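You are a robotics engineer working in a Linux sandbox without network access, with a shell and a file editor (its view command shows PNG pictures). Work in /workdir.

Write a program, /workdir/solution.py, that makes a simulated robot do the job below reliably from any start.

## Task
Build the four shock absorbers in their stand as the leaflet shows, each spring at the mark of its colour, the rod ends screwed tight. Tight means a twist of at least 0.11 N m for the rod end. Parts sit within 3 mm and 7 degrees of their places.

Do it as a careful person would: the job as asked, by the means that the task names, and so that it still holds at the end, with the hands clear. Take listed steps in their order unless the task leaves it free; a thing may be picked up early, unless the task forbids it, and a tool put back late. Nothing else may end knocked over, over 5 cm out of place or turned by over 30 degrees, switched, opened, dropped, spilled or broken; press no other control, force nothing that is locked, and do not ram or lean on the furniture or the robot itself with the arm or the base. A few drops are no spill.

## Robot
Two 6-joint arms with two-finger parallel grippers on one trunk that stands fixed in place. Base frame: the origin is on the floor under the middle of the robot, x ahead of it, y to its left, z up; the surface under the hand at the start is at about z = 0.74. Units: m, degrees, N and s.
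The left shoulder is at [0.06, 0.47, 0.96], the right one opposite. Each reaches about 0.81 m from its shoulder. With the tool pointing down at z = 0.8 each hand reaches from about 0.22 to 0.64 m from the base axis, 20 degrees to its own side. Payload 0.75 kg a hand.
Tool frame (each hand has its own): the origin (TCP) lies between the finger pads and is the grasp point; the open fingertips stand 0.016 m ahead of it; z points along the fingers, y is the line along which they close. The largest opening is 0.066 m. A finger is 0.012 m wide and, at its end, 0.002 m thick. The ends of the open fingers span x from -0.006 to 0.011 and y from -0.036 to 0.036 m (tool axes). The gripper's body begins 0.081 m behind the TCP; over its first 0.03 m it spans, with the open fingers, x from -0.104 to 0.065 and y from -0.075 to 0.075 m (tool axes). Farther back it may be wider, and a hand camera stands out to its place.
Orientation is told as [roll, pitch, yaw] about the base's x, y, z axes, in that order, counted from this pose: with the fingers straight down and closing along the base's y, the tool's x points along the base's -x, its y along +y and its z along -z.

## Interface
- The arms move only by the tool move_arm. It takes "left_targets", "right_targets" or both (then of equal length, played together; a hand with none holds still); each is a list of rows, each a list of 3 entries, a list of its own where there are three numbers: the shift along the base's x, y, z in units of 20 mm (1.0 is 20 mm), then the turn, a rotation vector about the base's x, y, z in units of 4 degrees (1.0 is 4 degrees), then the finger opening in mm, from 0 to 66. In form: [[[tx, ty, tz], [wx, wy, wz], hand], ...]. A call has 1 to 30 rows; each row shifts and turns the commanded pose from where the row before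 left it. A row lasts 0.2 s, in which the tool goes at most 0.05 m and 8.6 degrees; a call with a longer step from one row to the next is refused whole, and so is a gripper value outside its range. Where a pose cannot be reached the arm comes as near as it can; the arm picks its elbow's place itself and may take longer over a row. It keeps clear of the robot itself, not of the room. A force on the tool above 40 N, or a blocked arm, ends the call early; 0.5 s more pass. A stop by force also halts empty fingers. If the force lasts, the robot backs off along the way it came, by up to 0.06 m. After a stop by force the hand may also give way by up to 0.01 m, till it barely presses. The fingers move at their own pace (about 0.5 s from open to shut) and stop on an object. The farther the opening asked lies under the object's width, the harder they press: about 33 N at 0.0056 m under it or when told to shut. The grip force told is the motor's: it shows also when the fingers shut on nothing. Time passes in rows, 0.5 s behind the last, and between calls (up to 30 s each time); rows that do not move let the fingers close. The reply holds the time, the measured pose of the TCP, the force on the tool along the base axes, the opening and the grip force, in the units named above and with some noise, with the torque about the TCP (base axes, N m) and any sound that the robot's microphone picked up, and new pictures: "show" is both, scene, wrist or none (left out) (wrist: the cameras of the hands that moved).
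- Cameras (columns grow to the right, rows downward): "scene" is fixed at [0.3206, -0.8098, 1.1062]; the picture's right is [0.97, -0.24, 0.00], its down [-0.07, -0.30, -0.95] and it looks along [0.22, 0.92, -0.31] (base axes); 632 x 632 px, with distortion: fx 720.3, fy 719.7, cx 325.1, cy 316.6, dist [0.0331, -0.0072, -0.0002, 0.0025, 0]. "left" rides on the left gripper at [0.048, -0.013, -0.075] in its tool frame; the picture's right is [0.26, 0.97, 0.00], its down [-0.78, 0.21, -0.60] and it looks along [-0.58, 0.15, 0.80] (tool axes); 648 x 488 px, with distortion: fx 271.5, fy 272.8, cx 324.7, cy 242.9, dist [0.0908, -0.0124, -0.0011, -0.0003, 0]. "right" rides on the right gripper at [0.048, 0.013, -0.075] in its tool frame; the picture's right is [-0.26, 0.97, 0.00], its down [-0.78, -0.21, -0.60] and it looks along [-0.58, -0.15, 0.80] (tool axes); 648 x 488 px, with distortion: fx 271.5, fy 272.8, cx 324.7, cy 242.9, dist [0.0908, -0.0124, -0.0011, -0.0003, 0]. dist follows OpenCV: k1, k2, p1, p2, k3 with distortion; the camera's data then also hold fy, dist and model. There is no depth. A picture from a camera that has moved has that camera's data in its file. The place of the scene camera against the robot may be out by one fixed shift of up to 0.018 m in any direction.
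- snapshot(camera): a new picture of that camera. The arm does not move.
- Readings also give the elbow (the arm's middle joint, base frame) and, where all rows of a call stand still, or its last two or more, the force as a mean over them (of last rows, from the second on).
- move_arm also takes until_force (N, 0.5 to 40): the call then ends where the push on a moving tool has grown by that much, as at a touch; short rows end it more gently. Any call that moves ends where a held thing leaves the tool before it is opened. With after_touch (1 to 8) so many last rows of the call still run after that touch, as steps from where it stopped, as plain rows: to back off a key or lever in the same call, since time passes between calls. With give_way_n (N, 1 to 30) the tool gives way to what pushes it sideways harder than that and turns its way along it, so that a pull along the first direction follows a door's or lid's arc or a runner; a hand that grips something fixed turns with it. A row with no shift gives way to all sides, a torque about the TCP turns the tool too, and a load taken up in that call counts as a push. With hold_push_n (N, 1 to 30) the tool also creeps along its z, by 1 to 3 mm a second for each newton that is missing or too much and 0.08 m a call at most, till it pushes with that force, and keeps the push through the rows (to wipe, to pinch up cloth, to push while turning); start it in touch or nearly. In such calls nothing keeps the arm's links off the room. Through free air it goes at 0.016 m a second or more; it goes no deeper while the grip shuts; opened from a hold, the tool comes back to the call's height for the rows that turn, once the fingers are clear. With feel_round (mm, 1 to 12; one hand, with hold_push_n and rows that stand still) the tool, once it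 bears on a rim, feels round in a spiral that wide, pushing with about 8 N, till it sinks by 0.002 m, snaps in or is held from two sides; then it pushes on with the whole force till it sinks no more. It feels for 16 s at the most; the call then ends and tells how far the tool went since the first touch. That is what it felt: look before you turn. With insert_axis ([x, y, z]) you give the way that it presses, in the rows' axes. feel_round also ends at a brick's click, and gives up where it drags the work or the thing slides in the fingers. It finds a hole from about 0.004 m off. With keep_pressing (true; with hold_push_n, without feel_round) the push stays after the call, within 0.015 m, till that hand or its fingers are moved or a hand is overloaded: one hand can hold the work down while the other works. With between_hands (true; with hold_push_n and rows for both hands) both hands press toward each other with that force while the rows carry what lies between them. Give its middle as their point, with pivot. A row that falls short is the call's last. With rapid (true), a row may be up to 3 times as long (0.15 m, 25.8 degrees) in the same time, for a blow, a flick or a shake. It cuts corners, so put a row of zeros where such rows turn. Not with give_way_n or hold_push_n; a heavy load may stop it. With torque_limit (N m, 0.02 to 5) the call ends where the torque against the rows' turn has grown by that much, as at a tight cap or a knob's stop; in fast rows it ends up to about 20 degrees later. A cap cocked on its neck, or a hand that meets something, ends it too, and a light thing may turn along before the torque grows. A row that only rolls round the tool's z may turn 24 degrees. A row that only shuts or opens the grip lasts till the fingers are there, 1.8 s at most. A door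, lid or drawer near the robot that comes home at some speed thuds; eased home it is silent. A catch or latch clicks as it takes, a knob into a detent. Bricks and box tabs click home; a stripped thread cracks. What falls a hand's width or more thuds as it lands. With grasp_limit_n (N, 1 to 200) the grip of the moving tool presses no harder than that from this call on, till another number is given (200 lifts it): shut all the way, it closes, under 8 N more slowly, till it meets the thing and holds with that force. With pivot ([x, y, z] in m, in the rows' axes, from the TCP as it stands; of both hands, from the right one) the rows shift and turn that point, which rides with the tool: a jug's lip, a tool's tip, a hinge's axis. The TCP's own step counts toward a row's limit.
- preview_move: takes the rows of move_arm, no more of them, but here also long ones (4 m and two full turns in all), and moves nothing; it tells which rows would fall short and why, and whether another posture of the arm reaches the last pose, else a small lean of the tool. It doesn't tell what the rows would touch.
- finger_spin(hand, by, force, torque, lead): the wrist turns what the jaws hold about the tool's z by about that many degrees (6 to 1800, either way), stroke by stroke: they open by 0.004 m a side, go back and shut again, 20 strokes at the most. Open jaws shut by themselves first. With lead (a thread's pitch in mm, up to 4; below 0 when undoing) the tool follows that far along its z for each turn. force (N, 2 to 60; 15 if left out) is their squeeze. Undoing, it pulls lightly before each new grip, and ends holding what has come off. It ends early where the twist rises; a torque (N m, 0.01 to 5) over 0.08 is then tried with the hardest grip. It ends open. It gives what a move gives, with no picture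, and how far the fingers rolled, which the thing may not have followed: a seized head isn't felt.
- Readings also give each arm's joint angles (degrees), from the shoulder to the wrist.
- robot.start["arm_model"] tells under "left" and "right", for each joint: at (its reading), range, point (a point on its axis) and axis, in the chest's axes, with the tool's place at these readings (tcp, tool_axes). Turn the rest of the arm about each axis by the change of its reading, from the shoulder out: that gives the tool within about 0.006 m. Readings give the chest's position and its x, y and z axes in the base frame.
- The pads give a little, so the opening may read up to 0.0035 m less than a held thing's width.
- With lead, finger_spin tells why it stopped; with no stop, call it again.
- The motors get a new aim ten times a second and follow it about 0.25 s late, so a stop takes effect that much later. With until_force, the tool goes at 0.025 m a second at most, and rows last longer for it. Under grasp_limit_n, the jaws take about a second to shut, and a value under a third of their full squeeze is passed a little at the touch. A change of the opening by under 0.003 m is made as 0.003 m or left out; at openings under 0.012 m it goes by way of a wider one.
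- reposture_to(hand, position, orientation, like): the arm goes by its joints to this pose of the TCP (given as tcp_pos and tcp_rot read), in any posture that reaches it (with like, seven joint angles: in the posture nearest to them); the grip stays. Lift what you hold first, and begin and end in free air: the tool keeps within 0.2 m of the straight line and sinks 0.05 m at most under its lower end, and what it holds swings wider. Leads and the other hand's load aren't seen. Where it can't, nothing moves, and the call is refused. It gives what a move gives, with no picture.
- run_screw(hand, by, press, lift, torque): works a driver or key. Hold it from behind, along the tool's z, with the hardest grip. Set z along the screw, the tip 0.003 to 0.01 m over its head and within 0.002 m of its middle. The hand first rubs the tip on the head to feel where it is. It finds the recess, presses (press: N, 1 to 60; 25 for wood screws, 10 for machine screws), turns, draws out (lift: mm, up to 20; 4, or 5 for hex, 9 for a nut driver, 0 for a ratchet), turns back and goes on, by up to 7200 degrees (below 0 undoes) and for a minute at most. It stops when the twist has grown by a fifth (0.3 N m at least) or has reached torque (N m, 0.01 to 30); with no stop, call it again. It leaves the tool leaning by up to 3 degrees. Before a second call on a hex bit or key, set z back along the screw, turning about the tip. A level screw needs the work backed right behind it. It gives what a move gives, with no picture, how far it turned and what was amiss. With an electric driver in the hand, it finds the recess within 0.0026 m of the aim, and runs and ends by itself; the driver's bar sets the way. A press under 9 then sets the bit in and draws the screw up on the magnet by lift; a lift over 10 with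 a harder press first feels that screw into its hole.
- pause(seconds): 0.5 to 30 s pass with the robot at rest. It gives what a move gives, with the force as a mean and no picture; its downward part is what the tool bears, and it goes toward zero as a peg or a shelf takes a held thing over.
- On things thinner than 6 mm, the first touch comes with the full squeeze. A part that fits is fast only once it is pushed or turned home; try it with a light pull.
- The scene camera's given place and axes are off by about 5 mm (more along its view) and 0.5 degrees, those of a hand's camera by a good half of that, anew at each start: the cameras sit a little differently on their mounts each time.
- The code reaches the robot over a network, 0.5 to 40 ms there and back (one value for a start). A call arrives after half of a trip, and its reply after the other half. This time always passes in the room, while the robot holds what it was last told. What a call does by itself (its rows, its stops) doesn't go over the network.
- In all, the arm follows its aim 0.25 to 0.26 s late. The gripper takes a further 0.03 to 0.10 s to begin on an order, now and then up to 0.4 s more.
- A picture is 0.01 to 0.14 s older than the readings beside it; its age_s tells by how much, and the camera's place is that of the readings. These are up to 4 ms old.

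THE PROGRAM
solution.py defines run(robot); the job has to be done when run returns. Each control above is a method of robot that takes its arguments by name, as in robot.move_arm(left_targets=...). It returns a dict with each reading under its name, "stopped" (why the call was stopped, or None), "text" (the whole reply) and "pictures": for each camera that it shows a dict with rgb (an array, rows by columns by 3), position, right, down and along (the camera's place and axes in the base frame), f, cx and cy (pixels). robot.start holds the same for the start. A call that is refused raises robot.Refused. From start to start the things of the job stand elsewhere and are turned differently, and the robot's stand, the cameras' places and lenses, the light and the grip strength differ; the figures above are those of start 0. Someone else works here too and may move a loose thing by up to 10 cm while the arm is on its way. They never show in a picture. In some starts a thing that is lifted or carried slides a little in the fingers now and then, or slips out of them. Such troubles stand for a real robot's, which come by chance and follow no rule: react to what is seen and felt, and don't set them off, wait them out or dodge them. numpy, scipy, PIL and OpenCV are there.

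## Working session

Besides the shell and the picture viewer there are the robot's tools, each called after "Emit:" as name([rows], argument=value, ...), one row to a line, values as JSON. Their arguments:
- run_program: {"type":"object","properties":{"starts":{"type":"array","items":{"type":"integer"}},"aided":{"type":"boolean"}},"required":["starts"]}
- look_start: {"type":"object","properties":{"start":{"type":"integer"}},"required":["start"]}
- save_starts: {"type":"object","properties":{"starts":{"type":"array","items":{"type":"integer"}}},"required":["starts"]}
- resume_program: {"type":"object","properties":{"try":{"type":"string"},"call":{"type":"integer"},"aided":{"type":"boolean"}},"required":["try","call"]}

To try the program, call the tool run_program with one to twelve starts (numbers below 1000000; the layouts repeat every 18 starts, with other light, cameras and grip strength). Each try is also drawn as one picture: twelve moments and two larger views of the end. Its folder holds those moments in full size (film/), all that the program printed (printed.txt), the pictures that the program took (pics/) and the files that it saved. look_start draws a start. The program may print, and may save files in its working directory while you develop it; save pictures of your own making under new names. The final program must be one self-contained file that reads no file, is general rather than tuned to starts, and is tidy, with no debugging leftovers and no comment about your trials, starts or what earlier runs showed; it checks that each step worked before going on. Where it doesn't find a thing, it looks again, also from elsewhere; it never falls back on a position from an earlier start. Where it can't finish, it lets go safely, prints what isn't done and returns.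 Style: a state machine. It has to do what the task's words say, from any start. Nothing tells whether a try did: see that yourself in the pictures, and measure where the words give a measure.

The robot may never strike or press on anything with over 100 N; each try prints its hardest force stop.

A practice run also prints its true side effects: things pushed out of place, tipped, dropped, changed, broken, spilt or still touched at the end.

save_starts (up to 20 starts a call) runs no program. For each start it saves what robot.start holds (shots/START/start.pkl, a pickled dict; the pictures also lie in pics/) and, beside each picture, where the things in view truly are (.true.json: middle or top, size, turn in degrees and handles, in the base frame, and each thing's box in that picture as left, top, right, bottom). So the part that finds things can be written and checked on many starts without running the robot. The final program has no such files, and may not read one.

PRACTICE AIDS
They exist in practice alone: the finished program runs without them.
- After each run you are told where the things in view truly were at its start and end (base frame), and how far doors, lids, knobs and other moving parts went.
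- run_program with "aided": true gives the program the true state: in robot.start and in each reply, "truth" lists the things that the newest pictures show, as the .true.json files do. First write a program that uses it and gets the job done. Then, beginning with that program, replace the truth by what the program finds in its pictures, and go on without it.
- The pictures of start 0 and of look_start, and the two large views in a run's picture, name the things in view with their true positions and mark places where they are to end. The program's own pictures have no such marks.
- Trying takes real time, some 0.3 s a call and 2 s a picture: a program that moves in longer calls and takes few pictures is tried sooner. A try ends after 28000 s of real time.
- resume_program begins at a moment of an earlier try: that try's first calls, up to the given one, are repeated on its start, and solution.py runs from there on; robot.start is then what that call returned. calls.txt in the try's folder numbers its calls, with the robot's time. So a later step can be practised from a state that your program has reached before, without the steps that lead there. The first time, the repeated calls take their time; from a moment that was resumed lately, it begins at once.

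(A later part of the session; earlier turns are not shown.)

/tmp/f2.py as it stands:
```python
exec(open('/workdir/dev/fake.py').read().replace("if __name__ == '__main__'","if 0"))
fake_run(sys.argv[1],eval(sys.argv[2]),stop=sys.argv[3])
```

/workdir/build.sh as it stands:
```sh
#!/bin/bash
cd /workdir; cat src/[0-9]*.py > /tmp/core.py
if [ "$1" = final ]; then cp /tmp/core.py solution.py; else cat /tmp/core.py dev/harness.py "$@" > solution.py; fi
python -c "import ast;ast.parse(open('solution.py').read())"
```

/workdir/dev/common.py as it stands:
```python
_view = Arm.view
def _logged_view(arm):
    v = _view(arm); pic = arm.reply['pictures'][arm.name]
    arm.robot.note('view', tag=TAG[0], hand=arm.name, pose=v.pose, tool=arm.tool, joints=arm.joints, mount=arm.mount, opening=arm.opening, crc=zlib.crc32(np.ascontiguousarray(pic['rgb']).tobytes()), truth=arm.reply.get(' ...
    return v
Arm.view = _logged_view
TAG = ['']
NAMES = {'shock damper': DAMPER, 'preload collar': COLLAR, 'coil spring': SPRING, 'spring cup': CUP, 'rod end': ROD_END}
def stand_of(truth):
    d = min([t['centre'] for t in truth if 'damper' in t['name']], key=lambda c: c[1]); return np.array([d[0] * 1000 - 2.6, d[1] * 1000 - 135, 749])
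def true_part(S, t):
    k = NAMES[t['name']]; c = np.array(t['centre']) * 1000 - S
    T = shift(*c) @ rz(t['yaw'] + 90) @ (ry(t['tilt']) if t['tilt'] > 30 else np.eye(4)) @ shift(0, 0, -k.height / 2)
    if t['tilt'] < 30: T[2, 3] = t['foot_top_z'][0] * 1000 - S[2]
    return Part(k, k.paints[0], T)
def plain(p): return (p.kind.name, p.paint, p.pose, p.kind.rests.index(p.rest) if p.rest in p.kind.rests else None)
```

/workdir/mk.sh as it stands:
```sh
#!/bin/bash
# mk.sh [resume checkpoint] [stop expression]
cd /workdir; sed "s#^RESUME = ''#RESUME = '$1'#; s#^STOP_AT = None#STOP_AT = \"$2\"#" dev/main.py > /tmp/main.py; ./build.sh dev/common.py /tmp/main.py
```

```bash
cd /workdir && cat src/80_job.py
```

```text
# ---------------------------------------------------------------- the job

STAND_GUESS = (465.0, 35.0, BOARD_HEIGHT)
CALIBRATION_VIEWS = ((30, 19, 0, 270), (40, 25, 60, 220), (45, 20, -70, 200), (65, 35, -30, 230), (10, 40, 30, 200))
STACK_TOPS = (0, 68, 68, 100, 107, 133)
SLOT_TRIES = ((0, 0.8, 0), (-0.5, 1.7, 0), (1.3, 1, 0), (-1.4, 0.6, 0), (0, 0.8, 7), (0, 0.8, -7), (0, -0.5, 0),
              (0, 0.8, 13), (0, 0.8, -13), (2.4, 1, 0), (-2.5, 0.8, 0), (0.5, 2.6, 0), (0, -1.6, 0))
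ROD_TRIES = np.vstack([np.zeros(3), carry(rz(90), ring_points(2, 0, 6))[[0, 3, 1, 4, 2, 5]], ring_points(3.5, 0, 6)])
NEARBY = 150.0
PATIENCE = 8


class State(enum.Enum):
    CALIBRATE = enum.auto()
    SURVEY = enum.auto()
    CHOOSE = enum.auto()
    APPROACH = enum.auto()
    PICK = enum.auto()
    CARRY = enum.auto()
    SET_DOWN = enum.auto()
    PUT_BACK = enum.auto()
    FIT = enum.auto()
    INSPECT = enum.auto()
    SCREW = enum.auto()
    TIGHTEN = enum.auto()
    RECOVER = enum.auto()
    FINISH = enum.auto()
    DONE = enum.auto()


class Builder:
    """The state machine. Each state is the method of its name, and returns the next state."""

    def __init__(self, robot):
        self.robot = robot
        self.arms = [Arm(robot, name, shift(*-np.array(STAND_GUESS))) for name in ("left", "right")]
        self.loose = []
        self.stacks = {slot: [] for slot in SLOTS}
        self.screwings = {}
        self.abandoned = {}
        self.setbacks = collections.Counter()
        self.regrasps = collections.Counter()
        self.slot = SLOTS[0]
        self.move = self.held = self.focus = None
        self.anchors, self.checked, self.missed = [], [], []
        self.caught = False

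    # ------------------------------------------------------------ what is known

    @property
    def built(self):
        return [part for stack in self.stacks.values() for part in stack]

    @property
    def tight(self):
        return [slot for slot, work in self.screwings.items() if work.tight]

    @property
    def open_slots(self):
        return [slot for slot in SLOTS if slot not in self.tight and slot not in self.abandoned]

    @property
    def task(self):
        return self.slot, len(self.stacks[self.slot])

    @property
    def empty_handed(self):
        return self.arm.opening < max(self.held.kind.width - 8, 3)

    @property
    def stack_solids(self):
        return [drum(13, 0, STACK_TOPS[len(stack)]).at(shift(0, slot, 0)) for slot, stack in self.stacks.items() if stack]

    @property
    def aim(self):
        """The tool's pose that puts the held part at the goal, as near as can be to the pose planned."""
        move = self.move
        tools = move.goal @ rz(np.arange(-180, 180) if self.held.kind is not DAMPER else [0]) @ inverse(self.held.pose)
        return tools[np.argmin(length(gap(move.goal @ move.hold, tools)[:, 3:]))]

    @property
    def strayed(self):
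        """How far the aim lies from the pose planned, as a share of what the plan leaves room for."""
        change = gap(self.move.goal @ self.move.hold, self.aim)
        return max(length(change[:3]) / 5, length(change[3:]) / 7)

    def obstacles(self, but=None):
        return np.vstack([FIXED_BALLS] + [part.balls for part in self.loose + self.built if part is not but])

    def lacking(self, parts):
        """How many parts of each kind and paint the job still needs beyond these."""
        needed = [(kind, paint_for(kind, slot)) for slot in self.open_slots for kind in KINDS[len(self.stacks[slot]):]]
        return collections.Counter(needed) - collections.Counter((part.kind, part.paint) for part in parts)

    def setback(self, reason):
        """Count a failed step; a shock absorber that fails too often at one step is left as it is."""
        self.setbacks[self.task] += 1
        if self.setbacks[self.task] > PATIENCE:
            self.abandoned.setdefault(self.slot, reason)

    # ------------------------------------------------------------ moving and looking

    def travel(self, arm, goal, **options):
        """Take an arm to a posture, with the other one parked out of its way."""
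        for other in self.arms:
            if other is not arm and goal is not PARKED and abs(other.joints - PARKED).max() > 5:
                self.travel(other, PARKED)
        self.arm = arm
        balls, load = self.obstacles(), self.held.balls if self.held else NO_BALLS
        up, down = climb(arm, arm.joints, balls, load), climb(arm, goal, balls, load)[::-1]
        if length(gap(arm.tool, arm.model.tool(goal))) < 25:
            up, down = up[:1], down[-1:]
        over = route(arm, up[-1], down[0], balls, load)
        if over is None:
            raise Blocked("no clear way")
        legs = [arm.paced(path, pace) for path, pace in ((up, 0.6), (over, 1), (down, 0.6)) if len(path) > 1]
        arm.follow(np.vstack(legs), **options)

    def screens(self, arm):
        return self.stack_solids + ([self.held.solid.at(arm.tool)] if self.held else [])

    def look(self, arm):
        """The hand camera's view, with the camera's pose taken from the stand where that shows."""
        view = arm.view()
        least = 22 if STAND_PLATE.distance(arm.tool[:3, 3] * [1, 1, 0]) < 5 else 160
        sight_stand(arm, view, least, self.screens(arm))
        return view

    def look_from(self, arm, posture):
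        self.travel(arm, posture, rest=2, picture=True)
        return self.look(arm)

    def look_at_stand(self, arm):
        """View the whole stand, from the side if the hand is empty. Where it has slid, the world frame goes with it."""
        self.travel(arm, stand_view(arm) if self.held else row_view(arm), rest=2, picture=True)
        slide = stand_slide(arm.view(), self.screens(arm))
        if slide is not None:
            for each in self.arms:
                each.model.reframe(inverse(slide))
            self.loose = [part.at(inverse(slide) @ part.pose) for part in self.loose]
        return self.look(arm)

    def paint(self, arm, view):
        return Painting(view, arm.wood, SCENERY + self.stack_solids)

    def measure_held(self, view):
        """Bring the held part's pose in the hand up to date; says whether it is still there."""
        if self.empty_handed:
            return False
        fit, slid = fit_held(view, self.arm.mount, self.held, self.anchors)
        if slid:
            self.anchors = [self.anchors[0], fit.pose]
        if fit.share > 0.35:
            self.held = self.held.at(fit.pose)
        return True

    def measure_roll(self, view):
        """Take the way that a held damper's eye faces from a view, where that differs clearly from what was thought."""
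        roll = eye_roll(view, self.arm.tool @ self.held.pose)
        if abs(roll) > 7:
            self.held = self.held.at(self.held.pose @ rz(roll))
            self.anchors = [anchor @ rz(roll) for anchor in self.anchors]

    def release(self, rise):
        """Open the fingers and rise clear of the part."""
        arm, width = self.arm, self.held.kind.width
        self.held = None
        arm.relax()
        roomy = clearance(arm.tool, width + 16, self.obstacles(), tip_allowance=AMPLE) > 2
        arm.grip(width + (16 if roomy else RELEASE_GAP))
        arm.slide(raised(arm.tool, rise + 8), 8, rest=1)

    def press_down(self, level):
        """Lower the held part in small steps till it bears or its foot is under the level; gives the foot's height."""
        arm, behind = self.arm, 0.0
        while True:
            height = carry(arm.tool, self.held.pose[:3, 3])[2]
            if behind > 4 or height < level:
                return height
            step = 5.0 if height - level > 12 and behind < 2 else 2.5
            behind = 0.9 * behind + step - arm.sink(step)

    def lose_part(self, place):
        self.held, self.focus = None, place
        self.setback("the part was lost")
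        return State.INSPECT

    def spare_stops(self):
        return bench_stops(self.held.kind.rests, free_spots(self.obstacles(), BETWEEN_ARMS, 6), 0.0)

    def straddle(self, arm, tool):
        """Bring the open fork down round a rod end's eye."""
        arm.asked = FORK
        self.look_from(arm, arm.model.joints(raised(tool, 25)))
        arm.descend(tool, 12, EYE_IN_TOOL)

    # ------------------------------------------------------------ states

    def calibrate(self):
        """Find the stand, and view it from several sides to learn each arm's errors."""
        for arm in self.arms:
            self.arm = arm
            arm.find_mount()
            arm.reposture(PARKED)
        for arm in self.arms:
            colours = []
            for setting in CALIBRATION_VIEWS * 2:
                posture = stand_view(arm, *setting)
                if not arm.can_reach(posture):
                    continue
                self.travel(arm, posture, rest=2, picture=True)
                arm.find_mount()
                view = arm.view()
                stand = search_stand(view, np.arange(-9, 10, 3), (0.88, 1.0, 1.13), [8, 8, 20, 6, 6, 3])
                if stand.share > 0.65 and stand.found > 150:
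                    take_bearings(arm, view, stand)
                    colours.append(board_colours(view))
                if len(colours) == len(CALIBRATION_VIEWS):
                    break
            if len(colours) < 3:
                self.abandoned = dict.fromkeys(SLOTS, "the stand was not found")
                return State.FINISH
            arm.wood = np.median(np.vstack(colours), 0)
        return State.SURVEY

    def survey(self):
        """Look over the bench, first round the focus and then ever wider, till no part is lacking."""
        if self.focus is None:
            first = (CELLS[:, 1] > -440) & (CELLS[:, 1] < 340)
            self.loose = []
        else:
            first = length((CELLS - self.focus)[:, :2]) < NEARBY
            self.loose = [part for part in self.loose if length((part.middle - self.focus)[:2]) > NEARBY - 50]
        paintings, found, used, seen = [], [], set(), np.zeros(len(CELLS))
        for wanted, least in ((2 * first, 10), (1.5 + 1.5 * first, 8), (3.0 + first, 4)):
            for arm in self.arms:
                arm.asked = WIDEST
            views, more = plan_views(self.arms, wanted - seen, least, self.obstacles(), SCENERY + self.stack_solids, used)
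            seen += more
            paintings += [self.paint(arm, self.look_from(arm, posture)) for arm, posture in views]
            found = find_parts(paintings, self.loose + self.built)
            if not self.lacking(self.loose + [part for part in found if part.sureness > SURE - 0.04]):
                break
        for part in found:
            if self.lacking(self.loose)[part.kind, part.paint] or part.sureness > SURE + 0.05:
                self.loose.append(part)
        self.focus = None
        return State.CHOOSE

    def choose(self):
        """Take the leaflet's next step: each kind of part goes on all four before the next kind."""
        if not self.open_slots:
            return State.FINISH
        self.slot = min(self.open_slots, key=lambda slot: len(self.stacks[slot]))
        if len(self.stacks[self.slot]) == len(KINDS):
            return State.SCREW
        kind = KINDS[len(self.stacks[self.slot])]
        parts = [part for part in self.loose if part.kind is kind and part.paint == paint_for(kind, self.slot)]
        if not parts:
            self.setbacks[self.task] += PATIENCE // 2
            self.setback(f"no {kind.name} was found")
            return State.INSPECT
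        self.move = self.rescue() or next_move(self.arms, parts, self.slot, self.obstacles,
                                               REGRASP * (1 + self.regrasps[self.task]))
        if np.isfinite(self.move.cost):
            return State.APPROACH
        self.move = self.unblock(parts)
        if self.move:
            return State.APPROACH
        self.focus = parts[0].middle
        self.setbacks[self.task] += 2
        self.setback(f"the {kind.name} could not be reached")
        return State.SURVEY

    def rescue(self):
        """A move for a part that the growing stacks would put out of reach, if there is one."""
        for part in self.loose if self.setbacks[self.task] < 3 else ():
            if any(length(part.middle - place) < 10 for place in self.checked):
                continue
            stage = KINDS.index(part.kind)
            later = np.vstack([FIXED_BALLS] + [other.balls for other in self.loose if KINDS.index(other.kind) > stage]
                              + [balls_at(shift(0, slot, kind.seat), kind.balls) for kind in KINDS[:stage + 1] for slot in SLOTS])
            ease = ease_of_taking(self.arms, part, later)
            if ease > 6 and ease > ease_of_taking(self.arms, part, self.obstacles(part)) + 4:
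                move = move_aside(self.arms, part, self.obstacles)
                if np.isfinite(move.cost):
                    return move
            self.checked.append(part.middle)
        return None

    def unblock(self, parts):
        """A move that takes away a loose part which keeps the hand from one of these parts."""
        for part in parts:
            for other in sorted(self.loose, key=lambda other: length(other.middle - part.middle))[1:6]:
                rest = np.vstack([FIXED_BALLS] + [one.balls for one in self.loose + self.built if one not in (part, other)])
                if ease_of_taking(self.arms, part, rest) < ease_of_taking(self.arms, part, self.obstacles(part)) - 1:
                    move = move_aside(self.arms, other, self.obstacles, np.r_[part.middle, 70])
                    if np.isfinite(move.cost):
                        self.setback("parts were in the way")
                        return move
        return None

    def approach(self):
        """Hover over the part, and aim the grasp by where the hand's camera sees it now.

        A part that can't be made out from there, but that a new survey has shown in the same place, is taken as shown.
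        """
        for _ in range(3):
            move = self.move
            arm, part = move.arm, move.part
            arm.asked = move.opening
            view = self.look_from(arm, arm.model.joints(raised(move.grasp, HOVER)))
            seen = track(self.paint(arm, view), part)
            if seen is None and any(length(part.middle - place) < 6 for place in self.missed):
                seen = part
            if seen is None:
                self.focus = part.middle
                self.missed.append(part.middle)
                self.setback(f"the {part.kind.name} was not where it had been seen")
                return State.SURVEY
            self.loose[self.loose.index(part)] = seen
            self.move = best_move([arm], seen, move.stops, self.obstacles(seen), keep=move.grasp)
            if not np.isfinite(self.move.cost):
                self.setback(f"the {part.kind.name} could not be reached")
                return State.CHOOSE
            change = gap(move.grasp, self.move.grasp)
            if length(change[:3]) < 15 and length(change[3:]) < 17:
                return State.PICK
        self.setback(f"the {part.kind.name} could not be reached")
        return State.CHOOSE

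    def pick(self):
        move, arm = self.move, self.arm
        part = move.part
        arm.asked = move.opening
        top = (part.balls @ [0, 0, 1, 1]).max()
        arm.descend(move.grasp, np.clip(top + 3 - carry(move.grasp, PAD)[:, 2].min(), 10, HOVER - 5))
        arm.grip(0, part.kind.squeeze)
        self.loose.remove(part)
        self.focus = part.middle
        if arm.opening > part.kind.width + 1.2:
            raise Blocked(f"the fingers met something beside the {part.kind.name}")
        self.anchors = [clamped(inverse(arm.tool) @ move.grasp @ inverse(move.hold), part.rest.contact)]
        arm.slide(raised(arm.tool, HOVER), 8, rest=1, picture=True)
        self.held, self.focus = Part(part.kind, part.paint, self.anchors[0]), None
        return State.CARRY if self.measure_held(self.look(arm)) else self.lose_part(part.middle)

    def carry(self):
        """Take the held part above its stop, which is chosen anew by how the part lies in the hand."""
        arm, move, stand_checked = self.arm, self.move, False
        for _ in range(5):
            hold = inverse(self.held.pose)
            costs, choices = best_stops(arm, self.held.kind, hold[None], move.stops, self.obstacles(), move.goal @ move.hold)
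            if not np.isfinite(costs[0]):
                move.stops = self.spare_stops()
                continue
            move.hold, (move.stop, move.goal) = hold, choices[0]
            start = arm.tool[:3, 3]
            view = self.look_from(arm, arm.model.joints(raised(move.goal @ hold, move.stop.rises[-1])))
            if not self.measure_held(view):
                return self.lose_part((start + arm.tool[:3, 3]) / 2)
            if self.held.kind is DAMPER and (move.mishaps or not move.part.racked):
                self.measure_roll(view)
            if not (move.stop.rest or view.sighted or stand_checked):
                self.look_at_stand(arm)
                stand_checked = True
            elif self.strayed < 1:
                return State.SET_DOWN if move.stop.rest else State.FIT
        raise Blocked("the held part can't be brought to its place")

    def set_down(self):
        arm, move, held = self.arm, self.move, self.held
        tool = self.aim
        arm.slide(raised(tool, 10), 12)
        arm.land(raised(tool, 8), held.pose[:3, 3], 1.0)
        self.press_down(move.goal[2, 3] - 1.5)
        place = (arm.tool @ held.pose)[:3, 3]
        pose = tool @ held.pose
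        self.loose.append(Part(held.kind, held.paint, shift(*(place - pose[:3, 3])[:2], 0) @ pose, move.stop.rest))
        self.regrasps[self.task] += 1
        if self.regrasps[self.task] > PATIENCE:
            self.setback(f"no grasp brings the {held.kind.name} to its place")
        self.release(HOVER)
        return State.CHOOSE

    def put_back(self):
        """Leave the held part where it was taken, to be looked at and grasped anew."""
        arm, move = self.arm, self.move
        then, now = ((balls @ [0, 0, 1, -1]).min() for balls in (move.part.balls, balls_at(move.grasp, self.held.balls)))
        tool = raised(move.grasp, max(then - now, 0) + 1)
        self.travel(arm, arm.model.joints(raised(tool, HOVER)))
        arm.slide(tool, 4, rest=1)
        self.focus = move.part.middle
        self.release(HOVER)
        return State.SURVEY

    def fit(self):
        """Lower the held part onto its damper or into its slot; where it bears too early, lift it and try beside.

        The tries are shifts along x and toward the arm's own side, and a turn.
        """
        arm, kind = self.arm, self.held.kind
        for x, side, turn in SLOT_TRIES if kind is DAMPER else ROD_TRIES:
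            tool = shift(x, self.slot - arm.sign * side, 0) @ rz(turn) @ shift(0, -self.slot, 0) @ self.aim
            above = raised(tool, kind.entry + 4 - kind.seat)
            arm.slide(raised(above, 2), 8)
            arm.land(above, self.held.pose[:3, 3])
            height = self.press_down(kind.seat - (2 if kind is ROD_END else 0))
            if height < kind.seat + kind.slack:
                part = self.held.at(self.aim @ self.held.pose)
                self.stacks[self.slot].append(part)
                self.release(self.move.stop.rises[-1])
                step_done = len({len(self.stacks[slot]) for slot in self.open_slots}) == 1
                return State.INSPECT if step_done else State.CHOOSE
            arm.slide(raised(arm.tool, kind.entry + 6 - height), 4, rest=1, picture=True)
            if not self.measure_held(self.look(arm)):
                return self.lose_part(arm.tool[:3, 3])
            if self.strayed > 2:
                break
        raise Blocked(f"the {kind.name} would not go on")

    def inspect(self):
        """Count from the side what each stack holds. A count that surprises needs the other camera's word too."""
        counts = {slot: [] for slot in SLOTS}
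        for arm in sorted(self.arms, key=lambda arm: arm is not self.arm):
            arm.asked = WIDEST
            view = self.look_at_stand(arm)
            for slot in SLOTS if view.sighted else ():
                counts[slot] += {parts_shown(view, slot)} - {None}
            if all(len(stack) in counts[slot] for slot, stack in self.stacks.items()):
                break
        for slot, stack in self.stacks.items():
            count = min(counts[slot], key=lambda count: abs(count - len(stack)), default=len(stack))
            if count < len(stack):
                del stack[count:]
                self.screwings.pop(slot, None)
                self.slot, self.focus = slot, np.array([0, slot, 0])
                self.setback(f"the {KINDS[count].name} does not stay in its seat")
            stack += [Part(kind, paint_for(kind, slot), shift(0, slot, kind.seat)) for kind in KINDS[len(stack):count]]
        return State.SURVEY if self.lacking(self.loose) else State.CHOOSE

    def screw(self):
        """Spin the rod end down its thread, almost to its seat."""
        if self.slot not in self.screwings:
            self.screwings[self.slot] = Screwing(self.arms, self.slot, yaw_of(self.stacks[self.slot][-1].pose[:3, 0]))
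        work = self.screwings[self.slot]
        if work.free:
            self.straddle(work.arm, work.spin_start)
            while work.free:
                work.spin()
            work.arm.slide(raised(work.arm.tool, 20), 5)
        return State.TIGHTEN

    def tighten(self):
        work = self.screwings[self.slot]
        self.straddle(work.arm, work.wrench_start)
        while not work.tight and work.turned < MOST_ANGLE:
            work.wrench()
        if not work.tight:
            self.abandoned[self.slot] = "the rod end does not come tight"
        work.arm.slide(raised(work.arm.tool, 20), 5)
        return State.INSPECT

    def recover(self):
        """After a move was cut short: rise, letting go of what holds the hand down, and take a known posture."""
        arm = self.arm
        arm.trim[:] = 0
        arm.resync(arm.resting_command(arm.joints))
        if self.held:
            foot = carry(arm.tool, self.held.pose[:3, 3])
            on_thread = self.held.kind is ROD_END and length(foot - (0, self.slot, ROD_END.seat - 2)) < 4.5
            if self.empty_handed or on_thread or self.caught:
                self.held, self.focus = None, foot
        if not self.held:
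            arm.grip(max(arm.opening + 6, FORK))
        up = arm.straight(raised(arm.tool, max(150 - arm.tool[2, 3], 10)))
        up = up[np.logical_and.accumulate(np.isfinite(up).all(1))]
        self.caught = True
        if len(up) > 1:
            arm.follow(arm.paced(up, 0.3), gain=0)
        self.caught = False
        self.travel(arm, PARKED, gain=0)
        arm.reposture(PARKED)
        if any(each.wood is None for each in self.arms):
            return State.CALIBRATE
        if not self.held:
            return State.INSPECT
        self.move.mishaps += 1
        self.look_at_stand(arm)
        if self.move.mishaps > 1 or self.slot in self.abandoned:
            self.move.stops = self.spare_stops()
        return State.CARRY if self.move.mishaps < 4 else State.PUT_BACK

    def finish(self):
        for arm in self.arms:
            self.travel(arm, PARKED)
        return State.DONE

    def step(self, state):
        try:
            return getattr(self, state.name.lower())()
        except (Blocked, self.robot.Refused) as trouble:
            self.setback(str(trouble))
            return State.RECOVER if self.setbacks[self.task] < 2 * PATIENCE else State.DONE

    def report(self):
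        for number, slot in enumerate(SLOTS, 1):
            if slot not in self.tight:
                missing = [kind.name for kind in KINDS[len(self.stacks[slot]):]]
                print(f"Shock absorber {number} is not finished: {self.abandoned.get(slot, 'the arm could not go on')}.",
                      f"It lacks: {', '.join(missing)}." if missing else "Its rod end is not tight.")


def run(robot):
    builder, state = Builder(robot), State.CALIBRATE
    while state is not State.DONE:
        state = builder.step(state)
    builder.report()
```

```bash
cd /workdir && export OMP_NUM_THREADS=1 OPENBLAS_NUM_THREADS=1 && ./mk.sh && cat dev/fake.py | head -70; ls runs | tail -14; ls runs/039_start186/ck | head -30 | tr '\n' ' '
```

```text
"""kinematic stand-in for desk checks: python dev/fake.py run ckpt steps"""
import sys, os, json, numpy as np
G = {'__name__': 'solx'}; exec(open('/workdir/solution.py').read(), G); globals().update({k: v for k, v in G.items() if k[:2] != '__'})
class Fake:
    class Refused(Exception): pass
    def __init__(s, B):
        s.q = {a.name: a.joints.copy() for a in B.arms}; s.c = {a.name: links(a.sign, a.command)[3] for a in B.arms}; s.w = {a.name: a.opening for a in B.arms}
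        s.clock = 0; s.B = B; s.start = s.reply(); s.fail = {}; s.n = 0
    def reply(s, show=None, stopped=None):
        r = dict(clock=s.clock, stopped=stopped, text='', pictures={})
        for h, sg in (('left', -1), ('right', 1)):
            T = links(sg, s.q[h])[3]; w = getattr(s.B, 'screwings', {}).get(s.B.slot); tq = 0.04 + (0.002 * max(w.turned - 2150, 0) if w else 0)
            r.update({h + '_tcp_pos': T[:3, 3] / 1000, h + '_tcp_rot': Rotation.from_matrix((T @ ry(180))[:3, :3]).as_euler('xyz', degrees=True), h + '_grip_width': s.w[h] / 1000, h + '_moment': -tq * T[:3, 2], h + '_joint angles': np.insert(s.q[h], 2, 0), h + '_gripper_force': 0})
            if show: r['pictures'][h] = dict(rgb=np.full((488, 648, 3), 128, 'u1'), f=271., cx=324., cy=243.)
        return r
    def go(s, h):
        sg = 1 if h == 'right' else -1; c = joints_for(sg, s.c[h]); assert np.isfinite(c).all(); c = c + SAG * weight_levers(sg, c); s.q[h] = np.clip(s.q[h], c - FRICTION, c + FRICTION)
    def move_arm(s, show=None, **k):
        h = 'left' if 'left_targets' in k else 'right'; rows = k[h + '_targets']; assert 1 <= len(rows) <= 30; s.n += 1
        for t, w, g in rows:
            assert length(np.array(t)) * 20 <= 50 and length(np.array(w)) * 4 <= 24 and 0 <= g <= 66 and json.dumps([t, w, g])
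            s.c[h] = nudged(s.c[h], np.r_[np.array(t) * 20, np.array(w) * 4]); s.go(h); s.clock += .2
            s.w[h] = max(g, 11.3 if G['TAG'][0] in ('SCREW', 'TIGHTEN') else s.B.move.part.kind.width - .5)
        s.clock += .5; return s.reply(show, s.fail.get(s.n))
    def reposture_to(s, hand, position, orientation, like):
        s.c[hand] = links(1 if hand == 'right' else -1, np.delete(like, 2))[3]; s.go(hand); s.clock += .8; return s.reply()
def fake_run(path, fail={}, prepare=None, stop=''):
    path = os.path.abspath(path); os.makedirs('/tmp/fake', exist_ok=True); os.chdir('/tmp/fake'); G['_register'](); B, state = restore(None, path)
    F = Fake(B); F.fail = fail; real = G['restore']
    def again(spy, p):
        B.robot = spy
        for a in B.arms: a.robot = spy; a.read(F.start)
        B.__dict__.setdefault('screwings', {}); B.__dict__.setdefault('missed', []); B.__dict__.pop('tight', 0); B.__dict__.setdefault('caught', False); B.__dict__.setdefault('anchors', [B.__dict__.get('anchor')]); [w.__dict__.setdefault('tight', w.turned > 2200) for w in B.screwings.values()]
        if B.move: B.move.__dict__.setdefault('mishaps', 0)
        return B, (prepare(B) if prepare else None) or state
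    G.update(restore=again, RESUME=path, STOP_AT=stop); G['run'](F); G['restore'] = real; print(open('trace.txt').read())
if __name__ == '__main__': fake_run(sys.argv[1], eval(sys.argv[2]) if len(sys.argv) > 2 else {})
038_start5
038_start7
039_start182
039_start184
039_start185
039_start186
039_start188
039_start189
039_start191
039_start192
039_start194
039_start195
039_start196
039_start197
0000.pkl 0014.pkl 0047.pkl 0048.pkl 0056.pkl 0058.pkl 0069.pkl 0071.pkl 0080.pkl 0081.pkl 0099.pkl 0100.pkl 0110.pkl 0111.pkl 0125.pkl 0126.pkl 0134.pkl 0135.pkl 0148.pkl 0149.pkl 0161.pkl 0162.pkl 0176.pkl 0177.pkl 0179.pkl 0186.pkl 0187.pkl 0207.pkl 0209.pkl 0218.pkl 
```

```bash
cd /workdir && export OMP_NUM_THREADS=1 OPENBLAS_NUM_THREADS=1 && sed -i "s/B.__dict__.setdefault('missed', \[\]);/B.__dict__.setdefault('missed', []); B.__dict__.setdefault('checked', []);/" dev/fake.py && head -30 runs/039_start186/trace.txt | cut -c1-150; timeout 100 python /tmp/f2.py runs/039_start186/ck/0047.pkl '{}' "state is State.APPROACH" | cut -c1-200 | head -20; timeout 100 python /tmp/f2.py runs/039_start186/ck/0058.pkl '{14:"stop"}' "state is State.CHOOSE" | cut -c1-200 | head -40
```

```text
CALIBRATE n0 t0
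  sight [-17.7  22.3  -2.1]
  sight [-0.7 -0.6  0.2]
  sight [-0.8  0.5 -0.8]
  sight [-0.3 -0.4 -0. ]
  sight [-0.4  0.   0.1]
  sight False
  sight [-18.9  35.7   7.5]
  sight [-2.8 -4.4 -7.2]
  sight [-2.2 -0.9 -1.6]
  sight [-1.4 -0.7 -0.4]
  sight [0.9 0.6 0.4]
SURVEY n14 t50
  found in 17 views (158 seeds): co[-84 237]1.01 co[-128   93]1.00 co[-115  279]1.00 co[ 90 -75]1.00 ro[ -98 -185]0.99 cu[-141  -95]0.99 sp[  59 -232]
  found in 30 views (216 seeds): co[ 95 -73]1.02 co[-128   93]1.01 co[-84 237]1.01 co[-115  279]1.00 ro[ -98 -185]0.99 cu[-141  -95]0.99 sp[  59 -232]
CHOOSE n47 t152

APPROACH n47 t152 right collar slot -72 cost 2.3 at [ 95. -73.   5.] t0 pick 40a put 40a -> [ -20. -200.    0.]
  track [1.7 2.  0.4] a1 rest0 true [-0.1 -1.4 -0.9] t0 y-73.0
PICK n48 t168
  descend 10.6/11.0 [-0.4 -0.3  0.4]
  held w23.8 share 1.00/80 d[ 0.1  0.3 -0.4] pitch 0.1 tilt 1.3  true [-0.2 -1.  -0.5] t1 y-72.0
CARRY n56 t180
  sight False
  held w23.8 share 1.00/80 d[ 0.   0.2 -0.4] pitch -0.2 tilt 0.5  true [0.9 0.2 0.5] t1 y-4.0
SET_DOWN n58 t192
  press 2.6' 2.1' 2.1' 0.4' 0.3' foot [  -8.3 -247.5   -0.5]
CHOOSE n69 t206

APPROACH n69 t206 left damper slot -72 cost 3.9 at [-38. 183.  16.] t90 pick 27a put 64u
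t0 cpu0 [0, 0, 0, 0] tight 0 

APPROACH n0 t0 right collar slot -72 cost 2.3 at [ 95. -73.   5.] t0 pick 40a put 40a -> [ -20. -200.    0.]

t12 cpu0 [0, 0, 0, 0] tight 0 
SET_DOWN n0 t0
  press 2.5' 2.5' 2.5' 2.5' foot [ -10.  -250.9   -2.4]
CHOOSE n10 t12
```

```bash
cd /workdir && cat src/40_stand.py src/70_sight.py
```

```text
# ---------------------------------------------------------------- the stand

BOARD_HEIGHT = 749.0
PLATE_TOP, BLOCK_TOP = 8.2, 20.8
SLOTS = (-72.0, -24.0, 24.0, 72.0)
LABEL_X, LABEL_Y = (-38.75, -21.6), (6.0, 90.0)
STAND_BLOCK = box((-17.45, 17.45), (-97.5, 97.5), (0, BLOCK_TOP))
STAND_PLATE = box((-41.1, 40.8), (-103.9, 103.9), (0, PLATE_TOP))
STAND_OUTLINE = Outline.join(
    [Outline.rectangle(LABEL_X, LABEL_Y, PLATE_TOP, (28, 8), (0, 0.5, 0.5)),
     Outline.rectangle(LABEL_X, (-LABEL_Y[1], -LABEL_Y[0]), PLATE_TOP, (28, 8), (0, 0, 1)),
     Outline.rectangle((-41.1, 40.8), (-103.9, 103.9), PLATE_TOP, (40, 16), (0, 0, -1)),
     Outline.rectangle((-17.45, 17.45), (-97.5, 97.5), BLOCK_TOP, (40, 8), DARKER)]
    + [Outline.rectangle((-4.1, 4.1), (y - 6.55, y + 6.55), BLOCK_TOP, (5, 3), LIGHTER) for y in SLOTS])


def search_labels(view, reach, turns, sizes):
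    """Match the red and the yellow mark against the picture laid flat; gives the stand's pose."""
    cell = 2.0
    smooth = cv2.GaussianBlur(view.rgb, (0, 0), 1) + 8
    red = np.clip(np.log(smooth[..., 0] / smooth[..., 1]) - 0.3, 0, 0.8)
    yellow = np.clip(np.log(smooth[..., 1] / smooth[..., 2]) - 0.6, 0, 0.8) * (red < 0.2)
    ticks = np.arange(-reach - 120, reach + 121, cell)
    grid = np.stack(np.meshgrid(ticks, ticks, [PLATE_TOP], indexing="ij"), -1)[:, :, 0]
    pixels = view.project(grid)
    inside = ((pixels > 0) & (pixels < view.rgb.shape[1::-1])).all(-1)
    flats = [sample(layer, pixels) * inside for layer in (red, yellow)]
    ticks = np.arange(-120, 121, cell)
    patch = np.stack(np.meshgrid(ticks, ticks, [0], indexing="ij"), -1)[:, :, 0]
    best = (-np.inf, None)
    for turn, size in itertools.product(turns, sizes):
        own = carry(rz(-turn), patch) / size
        scores = []
        for flat, side in zip(flats, (1, -1)):
            outside = np.maximum(abs(own[..., 0] - np.mean(LABEL_X)) - np.ptp(LABEL_X) / 2,
                                 abs(side * own[..., 1] - np.mean(LABEL_Y)) - np.ptp(LABEL_Y) / 2)
            inner, rim = outside < 0, (outside > 1) & (outside < 8)
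            kernel = (inner / inner.sum() - rim / rim.sum()).astype(np.float32)
            scores.append(cv2.matchTemplate(flat.astype(np.float32), kernel, cv2.TM_CCORR))
        score = np.minimum(*scores) + 0.5 * sum(scores)
        i, j = np.unravel_index(np.argmax(score), score.shape)
        if score[i, j] > best[0]:
            place = np.array([i * cell - reach, j * cell - reach, 0])
            best = (score[i, j], shift(*(view.eye + (place - view.eye) / size)) @ rz(turn))
    return best[1]


def fit_stand(view, guess, radii, others=()):
    def visible(pose):
        outline = STAND_OUTLINE.at(pose)
        outline = outline[~STAND_BLOCK.at(pose).hides(view.eye, outline.points, -0.2)]
        return outline[view.shows(outline.points, others, 2.0)]

    return fit_outline(view, visible, guess, radii)


def search_stand(view, turns, sizes, doubt, others=()):
    """Fit the stand where it ought to be and where its marks show; gives the better fit."""
    guesses = (np.eye(4), search_labels(view, 110, turns, sizes))
    return max((fit_stand(view, Fit(guess, doubt), (10, 8, 6, 4, 2.5, 2), others) for guess in guesses), key=Fit.merit)


def take_bearings(arm, view, stand):
    """Take the camera's pose from a fit of the stand, and teach it to the arm."""
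    tool = inverse(stand.pose) @ view.pose @ inverse(arm.mount)
    lever = np.eye(6)
    lever[:3, 3:] = np.radians(np.cross(np.eye(3), tool[:3, 3])).T
    arm.model.learn(arm.joints, tool, 4 * lever @ stand.spread @ lever.T)
    view.move_to(arm.tool @ arm.mount)
    view.sighted = True


def sight_stand(arm, view, least, others):
    """Take bearings if at least so many points of the stand's edges show about where they ought to."""
    guess = Fit(np.eye(4), [2, 2, 1.5, 0.6, 0.6, 0.6])
    stand = fit_stand(view, guess, (6, 4, 2.5, 2), others)
    change = gap(guess.pose, stand.pose)
    if stand.found >= least and stand.share >= 0.4 and change @ np.linalg.solve(guess.spread, change) <= 16:
        take_bearings(arm, view, stand)


def stand_slide(view, others):
    """How the stand has slid on the board, if a view shows that it has."""
    stand = search_stand(view, np.arange(-15, 16, 5), (1.0,), [8, 8, 1, 0.3, 0.3, 4], others)
    slide, slots = shift(*stand.pose[:2, 3], 0) @ rz(yaw_of(stand.pose[:3, 0])), box_corners([0], SLOTS, [0])
    return slide if stand.merit() > 70 and length(carry(slide, slots) - slots).max() > 1.3 else None

# ---------------------------------------------------------------- finding parts

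BOARD_GRID = box_corners(np.arange(-170, 131, 15), np.arange(-285, 286, 15), [0])
TABLE_GRID = np.stack(np.meshgrid(np.arange(*TABLE_X, 2.0), np.arange(*TABLE_Y, 2.0), [5.0]), -1)[:, :, 0]
SCENERY = [STAND_PLATE, STAND_BLOCK, TOY, LEAFLET]
HALO = 4
SURE = 0.8
MOST_SEEDS = 1500


def ramp(values, low, high):
    return np.clip((values - low) / (high - low), 0, 1)


def standing_out(layer, size):
    """By how much the patches narrower than so many pixels exceed their surroundings."""
    return np.minimum(cv2.morphologyEx(layer, cv2.MORPH_TOPHAT, np.ones((int(size) | 1,) * 2, np.uint8)), layer + 0.13)


def board_colours(view):
    return sample(view.rgb, view.project(BOARD_GRID[view.shows(BOARD_GRID, SCENERY)]))


def log_levels(colours, wood):
    return np.log(colours / np.float32(wood) + np.float32([0.1, 0.12, 0.18]))


class Painting:
    """How strongly each pixel of a view shows each paint, and which pixels look at the open bench."""

    def __init__(self, view, wood, scenery):
        self.view = view
        height, width = view.rgb.shape[:2]
        pixels = np.stack(np.meshgrid(np.arange(1.5, width, 4), np.arange(1.5, height, 4)), -1)
        ground = view.on_level(pixels, TABLE_TOP)
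        clear = (ground[:, 0] > TABLE_X[0]) & (ground[:, 0] < TABLE_X[1] + 40) & (abs(ground[:, 1]) < TABLE_Y[1])
        for solid in view.screens + list(scenery):
            clear[clear] = ~solid.hides(view.eye, ground[clear], 1.5)
        self.clear = np.float32(cv2.resize(np.float32(clear.reshape(pixels.shape[:2])), (width, height)) > 0.8)
        red, green, blue = np.moveaxis(log_levels(cv2.GaussianBlur(view.rgb, (0, 0), 0.7), wood), -1, 0) * self.clear
        scale = view.focal[0] / max(view.eye[2], 70)
        self.paints = {"blue": ramp(blue - red, 0.6, 0.95),
                       "red": ramp(standing_out(red - green, 40 * scale), 0.25, 0.65),
                       "yellow": ramp(standing_out(green - blue, 40 * scale), 0.2, 0.55),
                       "dark": ramp(standing_out(-red, 22 * scale), 0.4, 0.95) * ramp(blue - red, -0.15, 0.1)}
        self.paints["dark"] *= 1 - cv2.dilate(ramp(blue - red, 0.8, 1.1), np.ones((3, 3), np.uint8))

    def seeds(self):
        """Places on the bench where a paint gathers, with a rank that favours near and upright sight."""
        near = length(TABLE_GRID[:, 0, 1:2] - self.view.eye[1]) < 330
        grid = TABLE_GRID[near]
        pixels = self.view.project(grid)
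        inside = np.float32(((pixels > 0) & (pixels < self.clear.shape[::-1])).all(-1))
        for paint, layer in self.paints.items():
            blur = 5 if paint in SPRING.paints else 3
            flat = cv2.GaussianBlur(sample(layer, pixels) * inside, (0, 0), blur)
            for place in grid[(flat == cv2.dilate(flat, np.ones((4 * blur + 1,) * 2))) & (flat > 0.5 / blur)]:
                slope = angle_between(self.view.eye - place, UP)
                if slope < 60:
                    yield length(self.view.eye - place) * (1 + slope / 60), paint, place

    def match(self, part, poses, slide):
        """Slide a part's silhouettes over the picture; gives each one's likeness, share in sight and middle."""
        shape, eye = part.kind.shape, self.view.eye
        middle = carry(poses[0], shape.middle)
        distance, ahead = length(middle - eye), unit(middle - eye)
        right = unit(np.cross(ahead, self.view.pose[:3, 1]))
        axes = np.array([right, np.cross(ahead, right), ahead])
        half = int(shape.reach * 1.1) + HALO + 2
        ticks = np.arange(-half - slide, half + slide + 1.0)
        pixels = self.view.project(middle + axes[0] * ticks[:, None] + axes[1] * ticks[:, None, None])
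        clear, paint = (cv2.remap(layer, np.float32(pixels), None, cv2.INTER_LINEAR)
                        for layer in (self.clear, self.paints[part.paint]))
        paint = shape.soften(paint)
        brush = cv2.getStructuringElement(cv2.MORPH_ELLIPSE, (2 * HALO + 1,) * 2)
        results = []
        for pose in poses:
            turn, origin = axes @ pose[:3, :3], axes @ (pose[:3, 3] - eye)

            def cells(points):
                local = points @ turn.T + origin
                return local[:, :2] / local[:, 2:] * distance + half

            drawn = np.zeros((2 * half + 1,) * 2, np.float32)
            shape.draw(drawn, cells, -origin @ turn)
            drawn = shape.soften(drawn)
            common, own, other = (cv2.matchTemplate(image, pattern, cv2.TM_CCORR) for image, pattern in (
                (paint * clear, drawn), (clear, drawn ** 2), (paint ** 2 * clear, cv2.dilate(np.float32(drawn > 0.2), brush))))
            whole = (drawn ** 2).sum() + 1e-3
            gain = np.clip(common / (own + 1e-3), shape.faintest, 1)
            likeness = 2 * gain * common / (gain ** 2 * (own + 0.15 * (whole - own)) + other)
            row, column = np.unravel_index(np.argmax(likeness), likeness.shape)
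            results.append((likeness[row, column], own[row, column] / whole,
                            middle + axes[0] * (column - slide) + axes[1] * (row - slide)))
        return [np.array(column) for column in zip(*results)]

    def guess(self, part, headings, place, slide):
        """The heading and the pose at which a resting part fits best near a line of sight, and its likeness."""
        likeness, share, middles = self.match(part, [resting_pose(part, heading, self.view.eye, place)
                                                     for heading in headings], slide)
        best = np.argmax(likeness * (share > 0.5))
        return likeness[best] * (share[best] > 0.5), part.at(resting_pose(part, headings[best], self.view.eye, middles[best]))


def resting_pose(part, heading, eye, through):
    """Pose of a part at rest whose middle lies on the line of sight through a point."""
    def placed(pose):
        middle = carry(pose, part.kind.shape.middle)
        place = eye + (through - eye) * (middle[2] - eye[2]) / min(through[2] - eye[2], -1)
        return shift(*(place - middle)) @ pose, place

    pose, place = placed(rz(heading) @ part.rest.pose)
    if ground_at(place) < 0:
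        return placed(raised(pose, TABLE_TOP))[0]
    return placed(raised(ry(90), RACK_HEIGHT))[0] if part.at(pose).racked else pose


def agreement(part, paintings):
    """The heading that the nearest views agree on, its likeness there, and those views, the clearest first."""
    middle, headings = part.middle, part.rest.headings
    around = middle + ring_points(0.5 * part.kind.shape.reach, 0, 8)
    ranks = [length(middle - other.view.eye) / (other.view.shows(around).mean() + 1e-6) ** 2 for other in paintings]
    nearest = [paintings[index] for index in np.argsort(ranks)[:3] if ranks[index] < 600]
    if not nearest:
        return 0.0, 0, []
    poses = [resting_pose(part, heading, middle + 100 * UP, middle) for heading in headings]
    likeness, share, _ = (np.array(column) for column in zip(*(other.match(part, poses, 5) for other in nearest)))
    weight = share ** 3 * likeness ** 2 + 1e-6
    mean = (weight * likeness).sum(0) / (weight.sum(0) + 0.02)
    best = np.argmax(mean)
    return mean[best], headings[best], [nearest[index] for index in np.argsort(-weight[:, best]) if share[index, best] > 0.6]


def fit_part(view, part, doubt, roll, starts, radii, others=()):
    """The best of the edge fits that begin at the given changes of a part's pose.

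    The doubt is that of a nudge; roll is the doubt about the part's own axis.
    """
    centre, colour = shift(*part.kind.shape.middle), EDGE_COLOURS[part.paint]
    along = np.outer(part.pose[:3, 2], part.pose[:3, 2])
    spread = np.diag(np.square(doubt, dtype=float))
    roll = 0.02 if part.kind in (COLLAR, CUP) else roll
    spread[3:, 3:] = (np.eye(3) - along) @ spread[3:, 3:] @ (np.eye(3) - along) + along * roll ** 2

    def visible(pose):
        pose = pose @ inverse(centre)
        outline = part.kind.shape.outline(carry(inverse(pose), view.eye), colour).at(pose)
        behind = view.eye + (outline.points - view.eye) * 1.6
        return outline[view.shows(behind) & view.shows(outline.points, others)]

    fits = [fit_outline(view, visible, Fit(part.pose @ centre @ start, spread), radii, swell=0.5) for start in starts]
    fit = max(fits, key=Fit.merit)
    fit.pose = fit.pose @ inverse(centre)
    return fit


def eye_roll(view, pose):
    """The turn about its axis that puts a damper's brass ring where the view shows it; edge on, none shows."""
    eye = carry(inverse(pose), view.eye)
    ways = ring_points(1, 0, 36)
    ways = ways[6 - 3.5 * ways[:, 0] < min(7.5, 12 - 8.5 * (eye[2] - 6) / length(eye[:2]))]
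    if len(ways) < 6:
        return 0.0
    rolls = yaw_of(eye) + np.arange(-80, 81)
    faces, red = pose @ rz(rolls) @ shift(3.5, 0, 6) @ ry(90), np.log(view.rgb[..., 0] + 10)
    ring, rim = (sample(red, view.project(carry(faces, np.vstack([radius * ways for radius in radii])))).mean(1)
                 for radii in ((2.2, 2.8), (4.0, 4.6)))
    roll = rolls[np.argmax(ring - rim)] if (ring - rim).max() > 0.3 else yaw_of(eye) + 90
    return (roll + 90) % 180 - 90


def fit_resting(view, part):
    """Sharpen the pose of a part that lies on the bench."""
    kind = part.kind
    radii = np.maximum(np.array([3, 2, 1.5, 1, 0.8]) * 270 / length(part.middle - view.eye), 2)
    if part.racked:
        square = part.at(ry(90))
        square = square.at(shift(*(part.middle - square.middle)) @ square.pose)
        return fit_part(view, square, [3, 3, 0.7, 0.2, 0.2, 0.3], 0.2, [np.eye(4)], radii)
    near_edge = ground_at(part.middle, 16) != ground_at(part.middle, -5)
    lean = 10 if near_edge else 1.0 if part.rest.standing else 2
    roll = 30 if kind in (SPRING, DAMPER) else 12 if part.rest.standing else lean
    starts = [np.eye(4)]
    if kind is SPRING:
        starts = rz(np.arange(0, 360, 60))
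    elif kind is DAMPER:
        upright = inverse(part.pose)[:3, 2]
        starts = [twist(np.r_[0, 0, 0, turn * upright]) @ rz(spun) for turn in (0, -6, 6) for spun in range(0, 180, 45)]
    fit = fit_part(view, part, [4, 4, 3 if near_edge else 0.5, lean, lean, 10], roll, starts, radii)
    if kind is DAMPER:
        fit.pose = fit.pose @ rz(eye_roll(view, fit.pose))
    return fit


def track(painting, part):
    """Look for a resting part where it was last seen; None if it is not there."""
    view, middle = painting.view, part.middle
    likeness, share, middles = painting.match(part, [part.pose], 8)
    way = middles[0] - view.eye
    step = view.eye + way * (middle[2] - view.eye[2]) / min(way[2], -1) - middle
    fit = max((fit_resting(view, part.at(shift(*move) @ part.pose)) for move in (step, np.zeros(3))), key=Fit.merit)
    by_paint = likeness[0] > 0.7 and share[0] > 0.3 and fit.share > 0.42
    by_edges = fit.share > 0.75 and fit.found > 30
    found = part.at(fit.pose) if by_paint or by_edges else None
    if fit.share < 0.62 and part.kind is not DAMPER:
        sureness, other = identify(painting, part.paint, middle, [painting], [part.kind])
        if sureness > SURE and (found is None or fit_resting(view, other).merit() > 1.5 * fit.merit()):
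            return other
    return found


STILL_DOUBT, FIRM_DOUBT, SWUNG_DOUBT = np.full(6, 0.2), (1.2, 0.25, 1.2, 0.7, 1.2, 0.7), (2.5, 0.3, 2.5, 1, 8, 1)
SLIDES = (-13, -10, -7.5, -5, -2.5, 2.5, 5)
SLIPS = [twist((x, 0, z, 0, turn, 0)) for turn in (0, 15, -15, 32, -32)
         for x, z in ((0, 0), (5, 0), (-5, 0), (0, 6), (0, -6))]


def clamped(pose, contact):
    """A part's pose in the tool frame once the jaws have centred it and set its axis along their pads."""
    axis = pose[:3, 2]
    turn = np.degrees(np.cross(axis, unit(axis * [1, 0, 1])))
    held = nudged(pose @ shift(0, 0, contact), np.r_[0, 0, 0, turn])
    held[1, 3] = 0
    return held @ shift(0, 0, -contact)


def fit_held(view, mount, part, anchors):
    """Measure a part's pose in the tool frame, and whether it has slid or swung away from the anchors, its poses so far."""
    own = copy.copy(view)
    own.move_to(mount)
    starts = rz(np.arange(0, 360, 60)) if part.kind is SPRING else [np.eye(4)]

    def attempt(poses, doubt, starts):
        roll = 30 if part.kind is SPRING else 0.5 if part.kind is DAMPER else 3
        return max((fit_part(own, part.at(pose), doubt, roll, starts, (9, 6, 4, 2.5, 2)) for pose in poses), key=Fit.merit)

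    def beats(fit, other):
        return fit.merit() > 1.25 * other.merit() + 4 and fit.share > 0.5

    still = fit_part(own, part, STILL_DOUBT, 0.2, [np.eye(4)], (2.5, 2))
    firm, moved = max(attempt(anchors, FIRM_DOUBT, starts), still, key=Fit.merit), False
    if firm.share < 0.85 and part.kind in (DAMPER, SPRING):
        slid = attempt([anchors[-1] @ shift(0, 0, slide) for slide in SLIDES], FIRM_DOUBT, starts[::2])
        slid = attempt([slid.pose], FIRM_DOUBT, starts)
        if beats(slid, firm):
            firm, moved = slid, True
    swung = attempt([firm.pose if moved else anchors[-1]], SWUNG_DOUBT, starts)
    if max(firm.share, swung.share) < 0.6:
        pivot = shift(*PAD_POINT)
        far = attempt([pivot @ slip @ inverse(pivot) @ anchors[-1] for slip in SLIPS], SWUNG_DOUBT, starts[::3])
        if far.merit() > 1.3 * swung.merit():
            swung = attempt([far.pose], SWUNG_DOUBT, starts)
    return (swung, True) if beats(swung, firm) else (firm, moved)


STACK_BANDS = {DAMPER: (12, 9, 23, 30), COLLAR: (12, 5, 38, 41), SPRING: (11, 7, 44, 60), CUP: (12, 8, 101.5, 106),
               ROD_END: (5, 2.5, 114, 120)}
SPRING_HUES = {"red": ((1, -1, 0), 0.24), "yellow": ((0, 1, -1), 0.11)}


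def parts_shown(view, slot):
    """How many parts, from the damper up, a view from the side shows in their seats; None if the slot is hidden.

    Each is told by a band (radius, half width, lower and upper edge) on its near side: dark, or in its paint.
    """
    wood = np.median(board_colours(view), 0)
    facing = shift(0, slot, 0) @ rz(yaw_of(view.eye - (0, slot, 0)))
    for count, kind in enumerate(KINDS):
        radius, half, low, high = STACK_BANDS[kind]
        band = box_corners([0], np.linspace(-half, half, 9), np.arange(low, high, 0.5))
        band[:, 0] = np.sqrt(radius ** 2 - band[:, 1] ** 2)
        band = carry(facing, band)
        shown = view.shows(band)
        if shown.mean() < 0.6:
            return None
        levels = log_levels(sample(view.rgb, view.project(band[shown])), wood)
        hue, least = SPRING_HUES[paint_for(SPRING, slot)]
        if not (levels.mean(0) @ hue > least if kind is SPRING else np.median(levels[:, 0]) < -1.05):
            return count
    return len(KINDS)


def overlap(balls, others):
    """How deep two sets of balls reach into each other."""
    return (balls[:, None, 3] + others[:, 3] - length(balls[:, None, :3] - others[:, :3])).max(initial=-np.inf)


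def covers(part, eye, place):
    way = unit(place - eye)
    return (length(np.cross(part.balls[:, :3] - eye, way)) < part.balls[:, 3] + 5).any()


def identify(painting, paint, place, paintings, kinds=KINDS):
    """The part that best explains a patch of paint in all the views, and how sure that is."""
    guesses = [painting.guess(Part(kind, paint, None, rest), rest.headings, place, 22 if kind is SPRING else 12)
               for kind in kinds if paint in kind.paints for rest in kind.rests]
    least = max(0.6, max(likeness for likeness, _ in guesses) - 0.15)
    rated = [(*agreement(part, paintings), part) for likeness, part in guesses if likeness > least]
    least = max([0.7] + [entry[0] - 0.08 for entry in rated])
    best = (0.0, None)
    for likeness, heading, clearest, part in rated:
        if likeness < least or not clearest:
            continue
        parts = [other.guess(part, [heading], part.middle, 5)[1] for other in clearest[:2]]
        if part.kind is SPRING:
            sureness, part = likeness, parts[0]
        else:
            fits = [fit_resting(other.view, part) for other, part in zip(clearest, parts)]
            sureness = (likeness + min(sum(fit.found for fit in fits) / (0.85 * sum(fit.sought for fit in fits) + 5), 1.1)) / 2
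            part = part.at(max(fits, key=Fit.merit).pose)
        sureness -= 0.02 * part.kind.rests.index(part.rest)
        if sureness > best[0]:
            best = (sureness, part)
            part.sureness = sureness
    return best


def find_parts(paintings, known=()):
    """All parts beyond the known ones that the views show, the surest first."""
    found = []
    seeds = sorted(((*seed, painting) for painting in paintings for seed in painting.seeds()), key=lambda seed: seed[0])
    for _, paint, place, painting in seeds[:MOST_SEEDS]:
        parts = list(known) + [part for _, part in found]
        if any(covers(part, painting.view.eye, place) for part in parts
               if paint == part.paint or (paint == "dark" and part.kind in (DAMPER, CUP))):
            continue
        if paint == "dark" and RACK.hides(painting.view.eye, place[None], 4)[0]:
            continue
        sureness, part = identify(painting, paint, place, paintings)
        if sureness > SURE - 0.1:
            rivals = [entry for entry in found if overlap(part.balls, entry[1].balls) > 7]
            if all(sureness > entry[0] for entry in rivals) and all(overlap(part.balls, other.balls) < 7 for other in known):
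                found = [entry for entry in found if entry not in rivals] + [(sureness, part)]
    return [part for _, part in sorted(found, key=lambda entry: -entry[0])]
```

```bash
cd /workdir && rm -rf /tmp/src_040 && cp -r src /tmp/src_040 && ./mk.sh && tail -5 solution.py | cut -c1-100 && grep -n "^RESUME\|^STOP_AT" solution.py; df -h /workdir | tail -1
```

```text
                B.abandoned = {s: 'dev' for i, s in enumerate(SLOTS) if i not in pick}; B.checked = 
            state = B.step(state)
    except TimeUp: print('time up')
    except Exception: print(traceback.format_exc()[-450:]); tr(traceback.format_exc())
    print('t%.0f cpu%.0f' % (spy.last['clock'], time.process_time() - cpu), [len(s) for s in B.stack
2468:RESUME = ''
2469:STOP_AT = ""
/dev/vda        252G  5.4G   76G   7% /
```

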